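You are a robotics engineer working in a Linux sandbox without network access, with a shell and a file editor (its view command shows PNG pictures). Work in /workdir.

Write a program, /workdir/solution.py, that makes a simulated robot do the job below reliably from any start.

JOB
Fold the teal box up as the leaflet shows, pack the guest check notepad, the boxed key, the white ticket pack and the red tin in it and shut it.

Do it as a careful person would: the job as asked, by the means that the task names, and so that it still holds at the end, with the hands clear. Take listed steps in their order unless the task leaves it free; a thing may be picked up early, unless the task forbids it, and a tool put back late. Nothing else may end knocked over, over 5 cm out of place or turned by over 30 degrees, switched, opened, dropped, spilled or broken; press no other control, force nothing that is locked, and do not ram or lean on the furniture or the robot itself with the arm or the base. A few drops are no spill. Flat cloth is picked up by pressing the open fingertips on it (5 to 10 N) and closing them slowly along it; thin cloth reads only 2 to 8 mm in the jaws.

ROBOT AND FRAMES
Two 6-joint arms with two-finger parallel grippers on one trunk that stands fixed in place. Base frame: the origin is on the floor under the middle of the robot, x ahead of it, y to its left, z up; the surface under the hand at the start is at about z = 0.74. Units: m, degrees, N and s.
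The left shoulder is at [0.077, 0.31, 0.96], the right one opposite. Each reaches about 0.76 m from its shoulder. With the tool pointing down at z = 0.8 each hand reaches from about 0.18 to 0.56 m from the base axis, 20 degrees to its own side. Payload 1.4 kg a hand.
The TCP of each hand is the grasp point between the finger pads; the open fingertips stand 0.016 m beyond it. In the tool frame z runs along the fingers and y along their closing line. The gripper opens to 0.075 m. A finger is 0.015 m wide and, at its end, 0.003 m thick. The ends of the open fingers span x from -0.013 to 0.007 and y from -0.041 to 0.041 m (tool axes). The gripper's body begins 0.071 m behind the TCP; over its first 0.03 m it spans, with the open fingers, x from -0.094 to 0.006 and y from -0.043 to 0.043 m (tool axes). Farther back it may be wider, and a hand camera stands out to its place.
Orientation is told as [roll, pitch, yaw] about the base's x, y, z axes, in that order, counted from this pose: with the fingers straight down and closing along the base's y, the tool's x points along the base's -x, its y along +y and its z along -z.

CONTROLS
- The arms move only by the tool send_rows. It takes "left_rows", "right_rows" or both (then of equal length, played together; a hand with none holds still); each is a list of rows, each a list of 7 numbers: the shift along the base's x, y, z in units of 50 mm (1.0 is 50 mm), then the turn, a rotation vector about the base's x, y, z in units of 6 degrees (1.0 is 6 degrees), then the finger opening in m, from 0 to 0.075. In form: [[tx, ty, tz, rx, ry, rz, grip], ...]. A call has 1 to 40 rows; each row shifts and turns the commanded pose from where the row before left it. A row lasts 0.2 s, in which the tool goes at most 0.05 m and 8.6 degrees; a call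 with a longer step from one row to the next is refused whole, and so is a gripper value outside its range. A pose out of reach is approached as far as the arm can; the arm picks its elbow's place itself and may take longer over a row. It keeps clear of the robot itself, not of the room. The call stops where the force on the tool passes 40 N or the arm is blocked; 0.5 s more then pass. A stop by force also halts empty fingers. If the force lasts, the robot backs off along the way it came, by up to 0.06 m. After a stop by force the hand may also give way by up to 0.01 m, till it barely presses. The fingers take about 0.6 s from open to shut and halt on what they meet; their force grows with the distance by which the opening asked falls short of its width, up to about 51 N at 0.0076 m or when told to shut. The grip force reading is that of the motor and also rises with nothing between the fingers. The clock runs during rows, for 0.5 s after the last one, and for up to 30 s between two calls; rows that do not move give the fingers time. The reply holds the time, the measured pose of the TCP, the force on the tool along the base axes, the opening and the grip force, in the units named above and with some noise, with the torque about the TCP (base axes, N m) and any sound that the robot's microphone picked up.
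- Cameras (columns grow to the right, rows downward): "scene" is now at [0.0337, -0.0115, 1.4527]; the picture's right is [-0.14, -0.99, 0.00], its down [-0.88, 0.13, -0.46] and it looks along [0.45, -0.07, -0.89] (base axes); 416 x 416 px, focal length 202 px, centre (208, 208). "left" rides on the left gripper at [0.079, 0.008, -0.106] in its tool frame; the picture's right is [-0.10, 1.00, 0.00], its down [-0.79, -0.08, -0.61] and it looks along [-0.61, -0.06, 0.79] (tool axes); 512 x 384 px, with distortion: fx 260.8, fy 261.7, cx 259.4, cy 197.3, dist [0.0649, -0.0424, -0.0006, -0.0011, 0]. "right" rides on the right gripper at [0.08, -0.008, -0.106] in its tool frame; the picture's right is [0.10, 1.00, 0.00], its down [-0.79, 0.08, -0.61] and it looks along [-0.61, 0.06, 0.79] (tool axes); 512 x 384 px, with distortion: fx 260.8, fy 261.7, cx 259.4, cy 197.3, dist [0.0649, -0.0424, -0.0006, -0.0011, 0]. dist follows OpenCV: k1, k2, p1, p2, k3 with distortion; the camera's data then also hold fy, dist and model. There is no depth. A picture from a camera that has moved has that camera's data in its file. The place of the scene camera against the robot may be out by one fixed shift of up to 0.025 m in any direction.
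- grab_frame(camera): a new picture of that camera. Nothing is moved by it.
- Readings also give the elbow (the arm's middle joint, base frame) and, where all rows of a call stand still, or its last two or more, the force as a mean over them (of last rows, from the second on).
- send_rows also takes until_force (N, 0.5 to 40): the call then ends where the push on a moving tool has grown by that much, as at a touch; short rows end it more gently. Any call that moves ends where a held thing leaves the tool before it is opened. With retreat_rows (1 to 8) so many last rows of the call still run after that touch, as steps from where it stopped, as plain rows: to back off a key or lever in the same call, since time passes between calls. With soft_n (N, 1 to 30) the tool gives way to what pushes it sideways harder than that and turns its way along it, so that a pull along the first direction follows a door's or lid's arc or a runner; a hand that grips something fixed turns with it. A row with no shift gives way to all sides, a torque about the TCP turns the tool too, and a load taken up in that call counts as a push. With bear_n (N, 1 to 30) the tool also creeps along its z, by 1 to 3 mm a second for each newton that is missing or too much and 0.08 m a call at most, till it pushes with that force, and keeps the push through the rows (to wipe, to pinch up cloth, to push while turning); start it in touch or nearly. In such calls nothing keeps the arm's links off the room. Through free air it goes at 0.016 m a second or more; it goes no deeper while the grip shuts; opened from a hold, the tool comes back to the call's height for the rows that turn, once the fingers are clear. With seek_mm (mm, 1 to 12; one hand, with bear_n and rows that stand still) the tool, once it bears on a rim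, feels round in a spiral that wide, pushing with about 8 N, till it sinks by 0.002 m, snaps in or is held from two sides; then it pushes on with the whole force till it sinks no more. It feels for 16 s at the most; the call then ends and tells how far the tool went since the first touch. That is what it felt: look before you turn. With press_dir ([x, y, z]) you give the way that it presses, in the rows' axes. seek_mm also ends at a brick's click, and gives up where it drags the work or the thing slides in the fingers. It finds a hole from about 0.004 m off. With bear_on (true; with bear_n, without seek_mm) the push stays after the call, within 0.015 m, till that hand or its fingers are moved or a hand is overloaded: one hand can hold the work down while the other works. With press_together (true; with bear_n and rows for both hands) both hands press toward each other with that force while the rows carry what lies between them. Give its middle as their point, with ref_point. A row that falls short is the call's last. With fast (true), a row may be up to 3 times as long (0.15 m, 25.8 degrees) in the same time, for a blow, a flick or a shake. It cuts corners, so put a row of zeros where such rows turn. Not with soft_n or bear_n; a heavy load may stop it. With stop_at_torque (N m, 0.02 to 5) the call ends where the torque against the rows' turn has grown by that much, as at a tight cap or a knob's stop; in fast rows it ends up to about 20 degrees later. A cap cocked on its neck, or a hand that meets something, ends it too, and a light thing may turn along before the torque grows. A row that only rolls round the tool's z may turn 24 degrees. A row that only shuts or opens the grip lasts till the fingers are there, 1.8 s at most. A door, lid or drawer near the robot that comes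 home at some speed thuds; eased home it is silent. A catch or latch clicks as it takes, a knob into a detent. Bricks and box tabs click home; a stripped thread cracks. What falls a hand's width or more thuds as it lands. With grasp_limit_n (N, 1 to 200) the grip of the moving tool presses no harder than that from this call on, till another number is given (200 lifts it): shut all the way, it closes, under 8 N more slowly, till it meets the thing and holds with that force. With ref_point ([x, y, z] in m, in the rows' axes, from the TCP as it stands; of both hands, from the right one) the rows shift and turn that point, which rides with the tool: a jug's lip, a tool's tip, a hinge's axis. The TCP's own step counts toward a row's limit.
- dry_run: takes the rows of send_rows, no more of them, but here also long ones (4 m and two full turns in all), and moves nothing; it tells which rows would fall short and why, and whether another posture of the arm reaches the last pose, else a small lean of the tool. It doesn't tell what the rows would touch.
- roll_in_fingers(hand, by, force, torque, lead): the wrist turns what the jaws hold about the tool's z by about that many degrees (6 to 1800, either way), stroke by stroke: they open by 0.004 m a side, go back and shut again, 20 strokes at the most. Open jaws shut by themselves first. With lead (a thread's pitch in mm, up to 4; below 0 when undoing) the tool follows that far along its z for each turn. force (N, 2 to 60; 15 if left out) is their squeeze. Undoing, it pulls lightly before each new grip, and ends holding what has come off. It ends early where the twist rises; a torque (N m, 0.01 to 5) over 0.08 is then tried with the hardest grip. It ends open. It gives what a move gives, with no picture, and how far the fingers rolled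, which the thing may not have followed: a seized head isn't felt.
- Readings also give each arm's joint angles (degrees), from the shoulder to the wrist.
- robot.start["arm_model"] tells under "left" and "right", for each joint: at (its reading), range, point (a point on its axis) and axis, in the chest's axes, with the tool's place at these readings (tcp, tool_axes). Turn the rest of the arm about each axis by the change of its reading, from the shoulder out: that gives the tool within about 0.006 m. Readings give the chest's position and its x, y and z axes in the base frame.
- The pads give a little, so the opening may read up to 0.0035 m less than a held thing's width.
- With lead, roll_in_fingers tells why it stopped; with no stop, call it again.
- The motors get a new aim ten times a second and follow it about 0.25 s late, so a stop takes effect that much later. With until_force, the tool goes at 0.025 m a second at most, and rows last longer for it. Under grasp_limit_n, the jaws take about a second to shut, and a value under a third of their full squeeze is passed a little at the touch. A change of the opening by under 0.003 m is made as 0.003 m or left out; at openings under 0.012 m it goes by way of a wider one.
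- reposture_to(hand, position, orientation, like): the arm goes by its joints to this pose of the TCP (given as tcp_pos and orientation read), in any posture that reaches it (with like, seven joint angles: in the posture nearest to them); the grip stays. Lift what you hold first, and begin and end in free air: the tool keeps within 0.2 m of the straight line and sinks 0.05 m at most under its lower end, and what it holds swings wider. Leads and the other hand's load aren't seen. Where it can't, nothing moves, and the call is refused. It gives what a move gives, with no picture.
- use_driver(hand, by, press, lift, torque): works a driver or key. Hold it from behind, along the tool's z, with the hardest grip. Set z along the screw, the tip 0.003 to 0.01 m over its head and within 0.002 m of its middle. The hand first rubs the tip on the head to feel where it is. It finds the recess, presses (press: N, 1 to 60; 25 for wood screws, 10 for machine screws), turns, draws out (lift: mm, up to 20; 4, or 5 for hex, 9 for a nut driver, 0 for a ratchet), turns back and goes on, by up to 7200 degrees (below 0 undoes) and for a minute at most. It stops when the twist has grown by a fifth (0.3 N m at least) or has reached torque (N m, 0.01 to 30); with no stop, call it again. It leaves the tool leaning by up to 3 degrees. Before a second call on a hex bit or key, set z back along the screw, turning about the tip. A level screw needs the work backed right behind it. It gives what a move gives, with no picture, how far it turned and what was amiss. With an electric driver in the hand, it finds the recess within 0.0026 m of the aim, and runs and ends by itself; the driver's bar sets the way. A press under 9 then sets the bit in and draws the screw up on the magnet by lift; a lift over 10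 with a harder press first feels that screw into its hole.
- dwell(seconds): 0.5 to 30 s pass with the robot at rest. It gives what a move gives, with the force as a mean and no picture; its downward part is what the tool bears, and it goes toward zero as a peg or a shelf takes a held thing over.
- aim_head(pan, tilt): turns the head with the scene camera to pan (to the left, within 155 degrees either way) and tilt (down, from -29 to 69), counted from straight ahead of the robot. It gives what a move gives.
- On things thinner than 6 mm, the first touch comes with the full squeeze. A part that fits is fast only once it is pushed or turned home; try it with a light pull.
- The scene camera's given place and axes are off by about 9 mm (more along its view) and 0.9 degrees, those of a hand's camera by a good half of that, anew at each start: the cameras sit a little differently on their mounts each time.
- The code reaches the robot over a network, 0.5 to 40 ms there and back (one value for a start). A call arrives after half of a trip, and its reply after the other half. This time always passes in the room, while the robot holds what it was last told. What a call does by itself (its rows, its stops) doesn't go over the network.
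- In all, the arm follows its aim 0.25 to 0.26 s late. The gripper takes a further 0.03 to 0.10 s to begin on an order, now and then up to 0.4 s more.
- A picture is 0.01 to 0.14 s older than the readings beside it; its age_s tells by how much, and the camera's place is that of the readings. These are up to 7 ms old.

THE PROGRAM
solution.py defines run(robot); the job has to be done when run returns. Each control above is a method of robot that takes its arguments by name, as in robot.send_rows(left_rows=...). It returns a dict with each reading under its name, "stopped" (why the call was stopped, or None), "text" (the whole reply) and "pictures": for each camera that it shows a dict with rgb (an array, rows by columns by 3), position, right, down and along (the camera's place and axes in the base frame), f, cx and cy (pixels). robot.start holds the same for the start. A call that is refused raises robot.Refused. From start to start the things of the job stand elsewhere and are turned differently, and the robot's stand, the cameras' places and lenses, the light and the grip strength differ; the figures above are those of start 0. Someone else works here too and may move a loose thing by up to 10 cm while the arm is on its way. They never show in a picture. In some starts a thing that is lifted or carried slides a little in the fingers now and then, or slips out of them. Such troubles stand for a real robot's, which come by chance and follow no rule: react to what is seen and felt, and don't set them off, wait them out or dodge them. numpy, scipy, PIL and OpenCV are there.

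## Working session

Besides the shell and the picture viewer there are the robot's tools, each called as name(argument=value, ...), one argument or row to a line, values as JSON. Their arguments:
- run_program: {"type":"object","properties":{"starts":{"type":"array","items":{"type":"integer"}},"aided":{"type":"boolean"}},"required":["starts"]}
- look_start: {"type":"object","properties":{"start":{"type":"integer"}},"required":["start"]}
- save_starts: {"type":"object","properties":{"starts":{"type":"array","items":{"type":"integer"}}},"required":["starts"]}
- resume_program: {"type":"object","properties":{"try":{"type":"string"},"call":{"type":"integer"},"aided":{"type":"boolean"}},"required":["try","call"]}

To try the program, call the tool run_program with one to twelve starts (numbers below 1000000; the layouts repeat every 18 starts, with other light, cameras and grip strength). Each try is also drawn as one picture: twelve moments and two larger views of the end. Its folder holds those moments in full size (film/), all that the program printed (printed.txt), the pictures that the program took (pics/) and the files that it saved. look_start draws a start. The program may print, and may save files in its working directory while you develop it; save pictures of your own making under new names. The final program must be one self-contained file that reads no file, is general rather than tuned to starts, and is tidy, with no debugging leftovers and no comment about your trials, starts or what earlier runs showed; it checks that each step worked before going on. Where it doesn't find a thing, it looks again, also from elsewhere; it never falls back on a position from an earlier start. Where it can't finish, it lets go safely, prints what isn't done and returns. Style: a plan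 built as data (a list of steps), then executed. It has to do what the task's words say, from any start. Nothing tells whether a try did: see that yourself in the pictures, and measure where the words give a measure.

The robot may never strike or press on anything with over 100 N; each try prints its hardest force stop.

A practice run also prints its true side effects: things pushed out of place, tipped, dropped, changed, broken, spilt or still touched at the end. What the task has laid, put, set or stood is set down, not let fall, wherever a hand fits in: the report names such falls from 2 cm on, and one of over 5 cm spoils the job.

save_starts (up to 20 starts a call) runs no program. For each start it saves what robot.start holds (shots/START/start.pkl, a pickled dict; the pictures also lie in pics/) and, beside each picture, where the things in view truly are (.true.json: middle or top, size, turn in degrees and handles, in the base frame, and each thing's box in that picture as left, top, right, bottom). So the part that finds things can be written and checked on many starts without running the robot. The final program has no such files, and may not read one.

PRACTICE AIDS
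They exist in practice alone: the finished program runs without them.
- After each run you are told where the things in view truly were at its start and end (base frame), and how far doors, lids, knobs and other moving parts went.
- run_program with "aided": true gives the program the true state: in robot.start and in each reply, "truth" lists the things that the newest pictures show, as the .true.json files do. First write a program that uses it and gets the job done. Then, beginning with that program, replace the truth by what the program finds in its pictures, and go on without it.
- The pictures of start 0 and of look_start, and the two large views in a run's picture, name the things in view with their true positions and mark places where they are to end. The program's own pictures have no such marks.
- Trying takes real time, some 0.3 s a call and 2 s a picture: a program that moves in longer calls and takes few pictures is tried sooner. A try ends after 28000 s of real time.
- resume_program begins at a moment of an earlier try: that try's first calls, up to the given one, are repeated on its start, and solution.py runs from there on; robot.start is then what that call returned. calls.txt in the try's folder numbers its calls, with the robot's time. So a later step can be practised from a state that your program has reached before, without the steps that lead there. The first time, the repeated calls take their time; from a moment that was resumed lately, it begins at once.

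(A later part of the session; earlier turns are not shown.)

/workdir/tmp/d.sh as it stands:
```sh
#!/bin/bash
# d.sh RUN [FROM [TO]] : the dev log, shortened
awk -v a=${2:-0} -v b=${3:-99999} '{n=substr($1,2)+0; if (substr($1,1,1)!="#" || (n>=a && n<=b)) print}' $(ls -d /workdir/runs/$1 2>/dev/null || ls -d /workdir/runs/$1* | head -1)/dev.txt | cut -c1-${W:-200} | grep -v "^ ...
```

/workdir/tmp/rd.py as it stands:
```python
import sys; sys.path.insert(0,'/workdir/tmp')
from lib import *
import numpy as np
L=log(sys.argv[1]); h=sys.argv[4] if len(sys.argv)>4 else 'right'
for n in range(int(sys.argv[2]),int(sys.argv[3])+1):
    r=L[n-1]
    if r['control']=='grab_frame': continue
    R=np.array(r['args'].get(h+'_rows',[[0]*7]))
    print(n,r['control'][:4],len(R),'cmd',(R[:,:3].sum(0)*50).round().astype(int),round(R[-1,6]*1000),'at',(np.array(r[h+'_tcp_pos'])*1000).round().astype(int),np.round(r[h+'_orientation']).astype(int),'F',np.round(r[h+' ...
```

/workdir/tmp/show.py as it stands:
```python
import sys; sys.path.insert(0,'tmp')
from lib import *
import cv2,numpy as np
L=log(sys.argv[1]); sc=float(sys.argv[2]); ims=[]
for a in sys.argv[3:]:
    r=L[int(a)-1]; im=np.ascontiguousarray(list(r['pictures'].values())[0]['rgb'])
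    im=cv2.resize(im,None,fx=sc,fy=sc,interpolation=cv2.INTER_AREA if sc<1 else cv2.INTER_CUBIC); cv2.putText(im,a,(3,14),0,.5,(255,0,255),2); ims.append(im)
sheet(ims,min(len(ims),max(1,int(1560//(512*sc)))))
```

run_program(
  starts=[45,63,56,59,61],
  aided=true,
)

```text
start 45: the program ran to its end; ended at 1631 s after 942 calls; force stops 0; side effects: none; picture: runs/078_start45/film.png
truly, at the start (base frame, m): teal box middle [0.486, -0.332, 0.741], turned 38.0 degrees; guest check notepad middle [0.552, 0.13, 0.748], turned -171.0 degrees; teal box inside top [0.485, -0.331, 0.742], turned 38.0 degrees; boxed key middle [0.4, 0.094, 0.748], turned 91.0 degrees; white ticket pack middle [0.681, 0.037, 0.748], turned -118.0 degrees; red tin middle [0.519, 0.012, 0.748], turned -148.0 degrees; teal box left lid wing middle [0.267, -0.244, 0.741], turned to 0.0 degrees (shut 90.0, open 0.0); teal box lid middle [0.363, -0.174, 0.741], turned to 0.0 degrees (shut 90.0, open 0.0); teal box left back ear middle [0.322, -0.331, 0.741], turned to 0.0 degrees (shut 90.0, open 0.0); teal box back wall middle [0.423, -0.252, 0.741], turned to -0.0 degrees (shut 90.0, open 0.0); teal box lid flap middle [0.305, -0.099, 0.741], turned to 0.0 degrees (shut 90.0, open 0.0); teal box right lid wing middle [0.454, -0.098, 0.741], turned to 0.0 degrees (shut 90.0, open 0.0); teal box left side middle [0.384, -0.411, 0.741], turned to 0.0 degrees (shut 90.0, open 0.0); teal box right back ear middle [0.525, -0.173, 0.741], turned to 0.0 degrees (shut 90.0, open 0.0); teal box right side middle [0.587, -0.253, 0.741], turned to -0.0 degrees (shut 90.0, open 0.0); teal box left front ear middle [0.447, -0.491, 0.741], turned to -0.0 degrees (shut 90.0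, open 0.0)
truly, at the end (base frame, m): teal box middle [0.487, -0.297, 0.741], turned 15.0 degrees; guest check notepad middle [0.531, 0.198, 0.748], turned -165.0 degrees; teal box inside top [0.487, -0.296, 0.742], turned 15.0 degrees; boxed key middle [0.391, 0.137, 0.748], turned 91.0 degrees; white ticket pack middle [0.681, 0.037, 0.748], turned -118.0 degrees; red tin middle [0.469, 0.137, 0.748], turned -140.0 degrees; teal box left side middle [0.389, -0.323, 0.769], turned to 89.3 degrees (shut 90.0, open 0.0); teal box wall top middle [0.506, -0.367, 0.796], turned to 88.2 degrees (shut 90.0, open 0.0); teal box left back ear middle [0.398, -0.245, 0.769], turned to 88.9 degrees (shut 90.0, open 0.0); teal box inner wall middle [0.505, -0.364, 0.769], turned to 91.0 degrees (shut 90.0, open 0.0); teal box front wall middle [0.506, -0.369, 0.769], turned to 89.5 degrees (shut 90.0, open 0.0); teal box left lid wing middle [0.345, -0.144, 0.814], turned to 90.3 degrees (shut 90.0, open 0.0); short divider middle [0.416, -0.675, 0.755], turned -90.0 degrees; short divider middle [0.45, -0.675, 0.755], turned -90.0 degrees; divider rest middle [0.45, -0.675, 0.746], turned -90.0 degrees; long divider middle [0.484, -0.675, 0.755], turned -90.0 degrees
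truly, parts that move: teal box left lid wing turns from 90 (shut) to 0 (open) degrees: 0 at the start, 0 to 152.3 on the way, 90.3 at the end; teal box lid turns from 90 (shut) to 0 (open) degrees: 0 at the start, -1.7 to 2.1 on the way, -1.7 at the end; teal box left back ear turns from 90 (shut) to 0 (open) degrees: 0 at the start, -17.9 to 152.9 on the way, 88.9 at the end; teal box back wall turns from 90 (shut) to 0 (open) degrees: -0 at the start, -0.6 to 73.9 on the way, 25.5 at the end; teal box lid flap turns from 90 (shut) to 0 (open) degrees: 0 at the start, 0 to 105.5 on the way, 60.9 at the end; teal box right lid wing turns from 90 (shut) to 0 (open) degrees: 0 at the start, 0 to 156.6 on the way, 93.3 at the end; teal box left side turns from 90 (shut) to 0 (open) degrees: 0 at the start, 0 to 145.7 on the way, 89.3 at the end; teal box right back ear turns from 90 (shut) to 0 (open) degrees: 0 at the start, -10.8 to 152.6 on the way, 88.7 at the end
failed 684 the guest check notepad did not get into the box
failed 766 the guest check notepad did not get into the box
failed 854 the guest check notepad did not get into the box
failed 942 the guest check notepad did not get into the box
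STOPPED in step 12 the guest check notepad did not get into the box

start 63: the program ran to its end; ended at 1589 s after 956 calls; force stops 0; side effects: order key on the floor; picture: runs/078_start63/film.png
truly, at the start (base frame, m): teal box middle [0.486, -0.332, 0.741], turned 38.0 degrees; guest check notepad middle [0.552, 0.13, 0.748], turned -171.0 degrees; teal box inside top [0.485, -0.331, 0.742], turned 38.0 degrees; boxed key middle [0.4, 0.094, 0.748], turned 91.0 degrees; white ticket pack middle [0.681, 0.037, 0.748], turned -118.0 degrees; red tin middle [0.519, 0.012, 0.748], turned -148.0 degrees; teal box lid middle [0.363, -0.174, 0.741], turned to 0.0 degrees (shut 90.0, open 0.0); teal box back wall middle [0.423, -0.252, 0.741], turned to -0.0 degrees (shut 90.0, open 0.0); teal box left lid wing middle [0.267, -0.244, 0.741], turned to 0.0 degrees (shut 90.0, open 0.0); teal box left back ear middle [0.322, -0.331, 0.741], turned to 0.0 degrees (shut 90.0, open 0.0); teal box lid flap middle [0.305, -0.099, 0.741], turned to 0.0 degrees (shut 90.0, open 0.0); teal box right lid wing middle [0.454, -0.098, 0.741], turned to 0.0 degrees (shut 90.0, open 0.0); teal box right back ear middle [0.525, -0.173, 0.741], turned to 0.0 degrees (shut 90.0, open 0.0); teal box left side middle [0.384, -0.411, 0.741], turned to 0.0 degrees (shut 90.0, open 0.0); teal box right side middle [0.587, -0.253, 0.741], turned to -0.0 degrees (shut 90.0, open 0.0); teal box front wall middle [0.549, -0.413, 0.741], turned to -0.0 degrees (shut 90.0, open 0.0)
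truly, at the end (base frame, m): teal box middle [0.488, -0.299, 0.741], turned 15.0 degrees; guest check notepad middle [0.481, -0.264, 0.75], turned -75.0 degrees; teal box inside top [0.488, -0.297, 0.742], turned 15.0 degrees; white ticket pack middle [0.681, 0.037, 0.748], turned -118.0 degrees; red tin middle [0.353, 0.068, 0.748], turned 179.0 degrees; teal box left side middle [0.39, -0.325, 0.769], turned to 89.2 degrees (shut 90.0, open 0.0); teal box wall top middle [0.507, -0.369, 0.796], turned to 88.0 degrees (shut 90.0, open 0.0); teal box left back ear middle [0.4, -0.247, 0.769], turned to 88.7 degrees (shut 90.0, open 0.0); teal box inner wall middle [0.506, -0.366, 0.769], turned to 91.2 degrees (shut 90.0, open 0.0); teal box front wall middle [0.507, -0.371, 0.769], turned to 89.5 degrees (shut 90.0, open 0.0); teal box left lid wing middle [0.347, -0.145, 0.814], turned to 92.1 degrees (shut 90.0, open 0.0); short divider middle [0.416, -0.675, 0.755], turned -90.0 degrees; short divider middle [0.45, -0.675, 0.755], turned -90.0 degrees; divider rest middle [0.45, -0.675, 0.746], turned -90.0 degrees; long divider middle [0.484, -0.675, 0.755], turned -90.0 degrees; teal box back wall middle [0.462, -0.202, 0.753], turned to 25.3 degrees (shut 90.0, open 0.0)
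truly, parts that move: teal box lid turns from 90 (shut) to 0 (open) degrees: 0 at the start, -1.8 to 1.7 on the way, -1.8 at the end; teal box back wall turns from 90 (shut) to 0 (open) degrees: -0 at the start, -0.6 to 73.4 on the way, 25.3 at the end; teal box left lid wing turns from 90 (shut) to 0 (open) degrees: 0 at the start, 0 to 155.3 on the way, 92.1 at the end; teal box left back ear turns from 90 (shut) to 0 (open) degrees: 0 at the start, -12.5 to 152.5 on the way, 88.7 at the end; teal box lid flap turns from 90 (shut) to 0 (open) degrees: 0 at the start, 0 to 105.3 on the way, 60.9 at the end; teal box right lid wing turns from 90 (shut) to 0 (open) degrees: 0 at the start, 0 to 156.1 on the way, 92.4 at the end; teal box right back ear turns from 90 (shut) to 0 (open) degrees: 0 at the start, -9.9 to 152.1 on the way, 86.1 at the end; teal box left side turns from 90 (shut) to 0 (open) degrees: 0 at the start, 0 to 144 on the way, 89.2 at the end
failed 759 the guest check notepad did not get into the box
failed 846 the guest check notepad did not get into the box
failed 902 no hand gets at the boxed key
failed 920 the boxed key was not found
failed 938 the boxed key was not found
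failed 956 the boxed key was not found
STOPPED in step 13 the boxed key was not found

start 56: the program ran to its end; ended at 1275 s after 747 calls; force stops 0; side effects: none; picture: runs/078_start56/film.png
truly, at the start (base frame, m): teal box middle [0.429, -0.271, 0.741], turned 21.0 degrees; guest check notepad middle [0.491, 0.124, 0.748], turned 7.0 degrees; teal box inside top [0.428, -0.27, 0.742], turned 21.0 degrees; boxed key middle [0.373, 0.098, 0.749], turned 131.0 degrees; white ticket pack middle [0.574, 0.023, 0.748], turned 139.0 degrees; red tin middle [0.671, 0.031, 0.748], turned -118.0 degrees; teal box left back ear middle [0.273, -0.221, 0.741], turned to 0.0 degrees (shut 90.0, open 0.0); teal box lid flap middle [0.325, 0.006, 0.741], turned to -0.0 degrees (shut 90.0, open 0.0); teal box back wall middle [0.393, -0.175, 0.741], turned to -0.0 degrees (shut 90.0, open 0.0); teal box left side middle [0.308, -0.316, 0.741], turned to -0.0 degrees (shut 90.0, open 0.0); teal box left lid wing middle [0.246, -0.121, 0.741], turned to -0.0 degrees (shut 90.0, open 0.0); teal box lid middle [0.358, -0.083, 0.741], turned to -0.0 degrees (shut 90.0, open 0.0); teal box left front ear middle [0.344, -0.411, 0.741], turned to -0.0 degrees (shut 90.0, open 0.0); teal box right back ear middle [0.513, -0.131, 0.741], turned to 0.0 degrees (shut 90.0, open 0.0); teal box front wall middle [0.464, -0.366, 0.741], turned to -0.0 degrees (shut 90.0, open 0.0); teal box right lid wing middle [0.468, -0.038, 0.741], turned to 0.0 degrees (shut 90.0, open 0.0)
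truly, at the end (base frame, m): red tin middle [0.43, -0.307, 0.766], turned -91.0 degrees; teal box left lid wing middle [0.346, -0.37, 0.773], turned to 91.0 degrees (shut 90.0, open 0.0); teal box left side middle [0.343, -0.373, 0.769], turned to 89.4 degrees (shut 90.0, open 0.0); teal box wall top middle [0.463, -0.406, 0.796], turned to 88.0 degrees (shut 90.0, open 0.0); teal box lid middle [0.436, -0.333, 0.795], turned to 93.2 degrees (shut 90.0, open 0.0); teal box lid flap middle [0.461, -0.4, 0.77], turned to 86.7 degrees (shut 90.0, open 0.0); teal box inner wall middle [0.462, -0.403, 0.769], turned to 91.3 degrees (shut 90.0, open 0.0); teal box front wall middle [0.464, -0.408, 0.769], turned to 89.5 degrees (shut 90.0, open 0.0); teal box back wall middle [0.411, -0.267, 0.769], turned to 87.9 degrees (shut 90.0, open 0.0); short divider middle [0.366, -0.675, 0.755], turned -90.0 degrees; short divider middle [0.4, -0.675, 0.755], turned -90.0 degrees; divider rest middle [0.4, -0.675, 0.746], turned -90.0 degrees; long divider middle [0.434, -0.675, 0.755], turned -90.0 degrees; teal box right side middle [0.533, -0.302, 0.769], turned to 89.4 degrees (shut 90.0, open 0.0)
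truly, parts that move: teal box left back ear turns from 90 (shut) to 0 (open) degrees: 0 at the start, -14.7 to 152.2 on the way, 90 at the end; teal box lid flap turns from 90 (shut) to 0 (open) degrees: -0 at the start, -0.1 to 107.7 on the way, 86.7 at the end; teal box back wall turns from 90 (shut) to 0 (open) degrees: -0 at the start, -0.9 to 90.4 on the way, 87.9 at the end; teal box left side turns from 90 (shut) to 0 (open) degrees: -0 at the start, -0 to 145.1 on the way, 89.4 at the end; teal box left lid wing turns from 90 (shut) to 0 (open) degrees: -0 at the start, -0 to 153.6 on the way, 91 at the end; teal box lid turns from 90 (shut) to 0 (open) degrees: -0 at the start, -1.5 to 93.2 on the way, 93.2 at the end; teal box left front ear turns from 90 (shut) to 0 (open) degrees: -0 at the start, -14.8 to 152.4 on the way, 89.6 at the end; teal box right back ear turns from 90 (shut) to 0 (open) degrees: 0 at the start, -9.2 to 148.2 on the way, 86.7 at the end
done 747

start 59: the program ran to its end; ended at 1310 s after 767 calls; force stops 1, the hardest at 40 N; side effects: none; picture: runs/078_start59/film.png
truly, at the start (base frame, m): teal box middle [0.424, -0.185, 0.741], turned -167.0 degrees; guest check notepad middle [0.521, 0.139, 0.748], turned -79.0 degrees; teal box inside top [0.424, -0.186, 0.742], turned -167.0 degrees; boxed key middle [0.365, 0.148, 0.748], turned 172.0 degrees; white ticket pack middle [0.651, 0.155, 0.748], turned 156.0 degrees; red tin middle [0.628, 0.068, 0.748], turned -110.0 degrees; teal box right front ear middle [0.276, -0.116, 0.741], turned to -0.0 degrees (shut 90.0, open 0.0); teal box front wall middle [0.4, -0.085, 0.741], turned to -0.0 degrees (shut 90.0, open 0.0); teal box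 wall top middle [0.393, -0.056, 0.741], turned to -0.0 degrees (shut 90.0, open 0.0); teal box right side middle [0.299, -0.214, 0.741], turned to 0.0 degrees (shut 90.0, open 0.0); teal box inner wall middle [0.387, -0.028, 0.741], turned to -0.0 degrees (shut 90.0, open 0.0); teal box right back ear middle [0.322, -0.313, 0.741], turned to 0.0 degrees (shut 90.0, open 0.0); teal box back wall middle [0.447, -0.284, 0.741], turned to -0.0 degrees (shut 90.0, open 0.0); teal box left front ear middle [0.525, -0.057, 0.741], turned to -0.0 degrees (shut 90.0, open 0.0); teal box left side middle [0.549, -0.155, 0.741], turned to 0.0 degrees (shut 90.0, open 0.0); teal box left back ear middle [0.572, -0.254, 0.741], turned to 0.0 degrees (shut 90.0, open 0.0)
truly, at the end (base frame, m): red tin middle [0.414, -0.321, 0.766], turned 20.0 degrees; teal box left lid wing middle [0.338, -0.387, 0.774], turned to 93.0 degrees (shut 90.0, open 0.0); teal box left side middle [0.334, -0.391, 0.769], turned to 89.3 degrees (shut 90.0, open 0.0); teal box lid middle [0.425, -0.345, 0.795], turned to 92.5 degrees (shut 90.0, open 0.0); teal box wall top middle [0.456, -0.417, 0.796], turned to 88.1 degrees (shut 90.0, open 0.0); teal box lid flap middle [0.454, -0.411, 0.771], turned to 87.4 degrees (shut 90.0, open 0.0); teal box inner wall middle [0.455, -0.414, 0.769], turned to 91.1 degrees (shut 90.0, open 0.0); teal box front wall middle [0.457, -0.419, 0.769], turned to 89.5 degrees (shut 90.0, open 0.0); short divider middle [0.366, -0.625, 0.755], turned -90.0 degrees; teal box back wall middle [0.397, -0.281, 0.769], turned to 87.9 degrees (shut 90.0, open 0.0); short divider middle [0.4, -0.625, 0.755], turned -90.0 degrees; divider rest middle [0.4, -0.625, 0.746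], turned -90.0 degrees; long divider middle [0.434, -0.625, 0.755], turned -90.0 degrees; teal box right lid wing middle [0.516, -0.309, 0.774], turned to 88.1 degrees (shut 90.0, open 0.0); teal box right side middle [0.52, -0.31, 0.769], turned to 89.3 degrees (shut 90.0, open 0.0); keepsake box lid middle [0.567, -0.613, 0.756], turned -87.0 degrees
truly, parts that move: teal box right front ear turns from 90 (shut) to 0 (open) degrees: -0 at the start, -17.5 to 147.8 on the way, 89.6 at the end; teal box front wall turns from 90 (shut) to 0 (open) degrees: -0 at the start, -0.2 to 90.5 on the way, 89.5 at the end; teal box wall top turns from 90 (shut) to 0 (open) degrees: -0 at the start, -0.7 to 89.3 on the way, 88.1 at the end; teal box right side turns from 90 (shut) to 0 (open) degrees: 0 at the start, 0 to 145.9 on the way, 89.3 at the end; teal box inner wall turns from 90 (shut) to 0 (open) degrees: -0 at the start, -0.3 to 128 on the way, 91.1 at the end; teal box right back ear turns from 90 (shut) to 0 (open) degrees: 0 at the start, -17.4 to 148.8 on the way, 87 at the end; teal box back wall turns from 90 (shut) to 0 (open) degrees: -0 at the start, -1.2 to 90.4 on the way, 87.9 at the end; teal box left front ear turns from 90 (shut) to 0 (open) degrees: -0 at the start, -11 to 152.6 on the way, 89.6 at the end
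done 767

start 61: the program ran to its end; ended at 1413 s after 830 calls; force stops 0; side effects: none; picture: runs/078_start61/film.png
truly, at the start (base frame, m): teal box middle [0.447, -0.277, 0.741], turned -9.0 degrees; guest check notepad middle [0.469, 0.109, 0.748], turned 116.0 degrees; teal box inside top [0.448, -0.275, 0.742], turned -9.0 degrees; boxed key middle [0.339, 0.009, 0.75], turned 90.0 degrees; white ticket pack middle [0.712, 0.138, 0.748], turned 96.0 degrees; red tin middle [0.598, 0.155, 0.748], turned -18.0 degrees; teal box left side middle [0.32, -0.256, 0.741], turned to -0.0 degrees (shut 90.0, open 0.0); teal box left back ear middle [0.337, -0.156, 0.741], turned to 0.0 degrees (shut 90.0, open 0.0); teal box left front ear middle [0.305, -0.357, 0.741], turned to 0.0 degrees (shut 90.0, open 0.0); teal box back wall middle [0.463, -0.176, 0.741], turned to 0.0 degrees (shut 90.0, open 0.0); teal box left lid wing middle [0.362, -0.056, 0.741], turned to -0.0 degrees (shut 90.0, open 0.0); teal box front wall middle [0.431, -0.378, 0.741], turned to -0.0 degrees (shut 90.0, open 0.0); teal box wall top middle [0.427, -0.407, 0.741], turned to 0.0 degrees (shut 90.0, open 0.0); teal box lid middle [0.479, -0.078, 0.741], turned to -0.0 degrees (shut 90.0, open 0.0); teal box inner wall middle [0.422, -0.436, 0.741], turned to 0.0 degrees (shut 90.0, open 0.0); teal box right side middle [0.574, -0.297, 0.741], turned to -0.0 degrees (shut 90.0, open 0.0)
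truly, at the end (base frame, m): red tin middle [0.421, -0.328, 0.766], turned 44.0 degrees; teal box left lid wing middle [0.333, -0.384, 0.774], turned to 88.2 degrees (shut 90.0, open 0.0); teal box left side middle [0.331, -0.386, 0.769], turned to 89.9 degrees (shut 90.0, open 0.0); teal box wall top middle [0.448, -0.43, 0.796], turned to 87.4 degrees (shut 90.0, open 0.0); teal box lid middle [0.427, -0.354, 0.795], turned to 92.6 degrees (shut 90.0, open 0.0); teal box lid flap middle [0.446, -0.424, 0.771], turned to 87.3 degrees (shut 90.0, open 0.0); teal box inner wall middle [0.447, -0.427, 0.769], turned to 91.8 degrees (shut 90.0, open 0.0); teal box front wall middle [0.448, -0.432, 0.769], turned to 89.5 degrees (shut 90.0, open 0.0); teal box back wall middle [0.409, -0.287, 0.769], turned to 87.9 degrees (shut 90.0, open 0.0); teal box right side middle [0.526, -0.333, 0.769], turned to 89.3 degrees (shut 90.0, open 0.0); short divider middle [0.366, -0.725, 0.755], turned -90.0 degrees; short divider middle [0.4, -0.725, 0.755], turned -90.0 degrees; divider rest middle [0.4, -0.725, 0.746], turned -90.0 degrees; long divider middle [0.434, -0.725, 0.755], turned -90.0 degrees
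truly, parts that move: teal box left side turns from 90 (shut) to 0 (open) degrees: -0 at the start, -0 to 142 on the way, 89.9 at the end; teal box left back ear turns from 90 (shut) to 0 (open) degrees: 0 at the start, -8.5 to 152 on the way, 90 at the end; teal box left front ear turns from 90 (shut) to 0 (open) degrees: 0 at the start, -8.6 to 153.1 on the way, 89.6 at the end; teal box back wall turns from 90 (shut) to 0 (open) degrees: 0 at the start, -0.6 to 90.4 on the way, 87.9 at the end; teal box left lid wing turns from 90 (shut) to 0 (open) degrees: -0 at the start, -0 to 152.6 on the way, 88.2 at the end; teal box front wall turns from 90 (shut) to 0 (open) degrees: -0 at the start, -0.2 to 90.5 on the way, 89.5 at the end; teal box wall top turns from 90 (shut) to 0 (open) degrees: 0 at the start, -0.9 to 88.8 on the way, 87.4 at the end; teal box lid turns from 90 (shut) to 0 (open) degrees: -0 at the start, -1.7 to 92.6 on the way, 92.6 at the end
done 830
```

```bash
cd /workdir; W=140 tmp/d.sh 078_start63 660 915 | grep -E "spot.*scene|choose|carry|FAIL|arrange|slide" | cut -c1-140 | sed 's/ ([^)]*) [-0-9.]* true/ true/' | head -75
```

```text
#668  arrange lay_ready (0.446,-0.309,27) worth 5.1 best 12.0 (0.485,-0.300,15) gain 6.4
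#668  slide right side- along 0.000 slant 0 flip -1 cost 0.0 room 99 (0.446,-0.309,27) -> (0.485,-0.300,15)
#678  arrange lay_ready (0.485,-0.299,15) worth 12.0 best 12.0 (0.485,-0.300,15) gain -0.0
#680   spot guest check notepad scene (0.558,0.132,98) 1.41 true (0.552,0.130,-81) z 0.740
#680  choose the guest check notepad left  cost -6.4 room 16 merit 18.4
#689   spot guest check notepad scene (0.564,0.199,98) 1.22 true (0.558,0.197,-84) z 0.740
#690  choose the guest check notepad left  cost -6.8 room 30 merit 18.8
#694   spot guest check notepad scene (0.564,0.199,98) 1.22 true (0.558,0.197,-84) z 0.740
#695  choose the guest check notepad left  cost -6.8 room 30 merit 18.8
#704   spot guest check notepad scene (0.562,0.196,98) 1.23 true (0.558,0.194,-84) z 0.740
#705  choose the guest check notepad left  cost -6.7 room 30 merit 18.7
#714   spot guest check notepad scene (0.562,0.196,98) 1.23 true (0.558,0.194,-84) z 0.740
#715  choose the guest check notepad left  cost -6.7 room 30 merit 18.7
#725   spot guest check notepad scene (0.562,0.196,98) 1.24 true (0.558,0.194,-84) z 0.740
#726  choose the guest check notepad left  cost -6.7 room 30 merit 18.7
#736   spot guest check notepad scene (0.562,0.196,98) 1.24 true (0.558,0.194,-84) z 0.740
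#737  choose the guest check notepad left  cost -6.7 room 30 merit 18.7
#747   spot guest check notepad scene (0.562,0.196,98) 1.23 true (0.558,0.194,-84) z 0.740
#748  choose the guest check notepad left  cost -6.7 room 30 merit 18.7
#758   spot guest check notepad scene (0.562,0.196,98) 1.24 true (0.558,0.194,-84) z 0.740
#759 FAILED the guest check notepad did not get into the box
#762   spot guest check notepad scene (0.562,0.196,98) 1.23 true (0.558,0.194,-84) z 0.740
#762  choose the guest check notepad left  cost -6.7 room 30 merit 18.7
#771   spot guest check notepad scene (0.562,0.196,98) 1.24 true (0.558,0.194,-84) z 0.740
#772  choose the guest check notepad left  cost -6.7 room 30 merit 18.7
#782   spot guest check notepad scene (0.562,0.196,98) 1.22 true (0.558,0.194,-84) z 0.740
#783  choose the guest check notepad left  cost -6.7 room 30 merit 18.7
#793   spot guest check notepad scene (0.562,0.196,98) 1.22 true (0.558,0.194,-84) z 0.740
#794  choose the guest check notepad left  cost -6.7 room 30 merit 18.7
#804   spot guest check notepad scene (0.562,0.196,98) 1.23 true (0.558,0.194,-84) z 0.740
#805  choose the guest check notepad left  cost -6.7 room 30 merit 18.7
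#815   spot guest check notepad scene (0.562,0.196,100) 1.24 true (0.558,0.194,-84) z 0.740
#816  choose the guest check notepad left  cost -7.7 room 30 merit 18.6
#825   spot guest check notepad scene (0.519,0.161,100) 1.32 true (0.513,0.160,-80) z 0.740
#826  choose the guest check notepad left  cost -4.5 room 14 merit 16.5
#835   spot guest check notepad scene (0.468,0.160,116) 1.30 true (0.462,0.158,-66) z 0.740
#836  choose the guest check notepad left  cost -7.7 room 13 merit 19.7
#845   spot guest check notepad scene (0.481,0.126,118) 1.34 true (0.475,0.123,-62) z 0.740
#846 FAILED the guest check notepad did not get into the box
#849   spot guest check notepad scene (0.481,0.126,118) 1.33 true (0.475,0.123,-62) z 0.740
#849  choose the guest check notepad left  cost -7.1 room 15 merit 19.1
#858   spot guest check notepad scene (0.412,0.060,118) 1.35 true (0.409,0.058,-61) z 0.740
#859  carry guest check notepad right 0 cost 3.2 room 99 merit 6.2 (0.412,0.060,118) -> (0.477,-0.268,-165)
#868   spot guest check notepad scene (0.417,0.066,110) 1.35 true (0.412,0.064,-68) z 0.740
#869  carry guest check notepad right 0 cost 0.0 room 99 merit 6.0 (0.417,0.066,110) -> (0.477,-0.268,-165)
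#887   spot boxed key scene (0.756,0.239,0) 0.07 true (0.263,0.085,-26) z 0.011
#889   spot boxed key scene (0.753,0.239,0) 0.16 true (0.263,0.085,-26) z 0.011
#891   spot boxed key scene (0.780,0.239,0) 0.44 true (0.263,0.085,-26) z 0.011
#902  choose the boxed key None
#902 FAILED no hand gets at the boxed key
#905   spot boxed key scene (0.757,0.239,0) 0.42 true (0.263,0.085,-26) z 0.011
#907   spot boxed key scene (0.751,0.239,0) 0.31 true (0.263,0.085,-26) z 0.011
#909   spot boxed key scene (0.754,0.239,0) 0.28 true (0.263,0.085,-26) z 0.011
```

```bash
cd /workdir; python3 tmp/rd.py 078_start63 695 704 left;  W=140 tmp/d.sh 078_start63 689 704; python3 tmp/show.py 078_start63 1 697 704
```

```text
696 send 17 cmd [ 340 -181 -194] 30 at [580 273 803] [-9  2 88] F [0 0 0] 30.0 0.1 
698 send 2 cmd [  0   0 -20] 0 at [579 272 781] [-8  2 88] F [-5  0  0] 4.0 0.0 
699 send 2 cmd [ 4 -3  0] 0 at [585 271 782] [-8  2 88] F [-1  0  0] 0.0 31.6 
700 send 6 cmd [  0   0 -24] 0 at [586 271 760] [-8  2 88] F [0 0 1] 0.0 31.1 
701 send 15 cmd [-44 -66 -17] 0 at [553 252 738] [-5 -4 92] F [3 9 0] 0.0 31.0 
702 send 4 cmd [ 8 55 61] 0 at [549 259 799] [-3 -4 91] F [-1 -1 -1] 0.0 30.8 
703 send 18 cmd [-308  194  193] 0 at [240 454 994] [ 1  1 32] F [ 0 -1  0] 0.0 31.5 
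#689   spot guest check notepad scene (0.564,0.199,98) 1.22 (0.417,-0.382,112) -0.00 true (0.558,0.197,-84) z 0.740
#690   see (0.486,-0.300,15) shares [0.69]  err [-2 -1  0] 
#690  choose the guest check notepad left  cost -6.8 room 30 merit 18.8
#692   spot guest check notepad left (0.555,0.198,94) 0.59 (0.484,-0.344,-8) 0.25 true (0.558,0.197,-84) z 0.740
#694   spot guest check notepad scene (0.564,0.199,98) 1.22 (0.432,-0.380,118) -0.01 true (0.558,0.197,-84) z 0.740
#695   see (0.486,-0.300,15) shares [0.69]  err [-3  0  0] 
#695  choose the guest check notepad left  cost -6.8 room 30 merit 18.8
#697   spot guest check notepad left (0.556,0.198,96) 0.60 (0.484,-0.344,-8) 0.25 true (0.558,0.197,-84) z 0.740
#704   spot guest check notepad scene (0.562,0.196,98) 1.23 (0.451,-0.374,102) -0.01 true (0.558,0.194,-84) z 0.740
```

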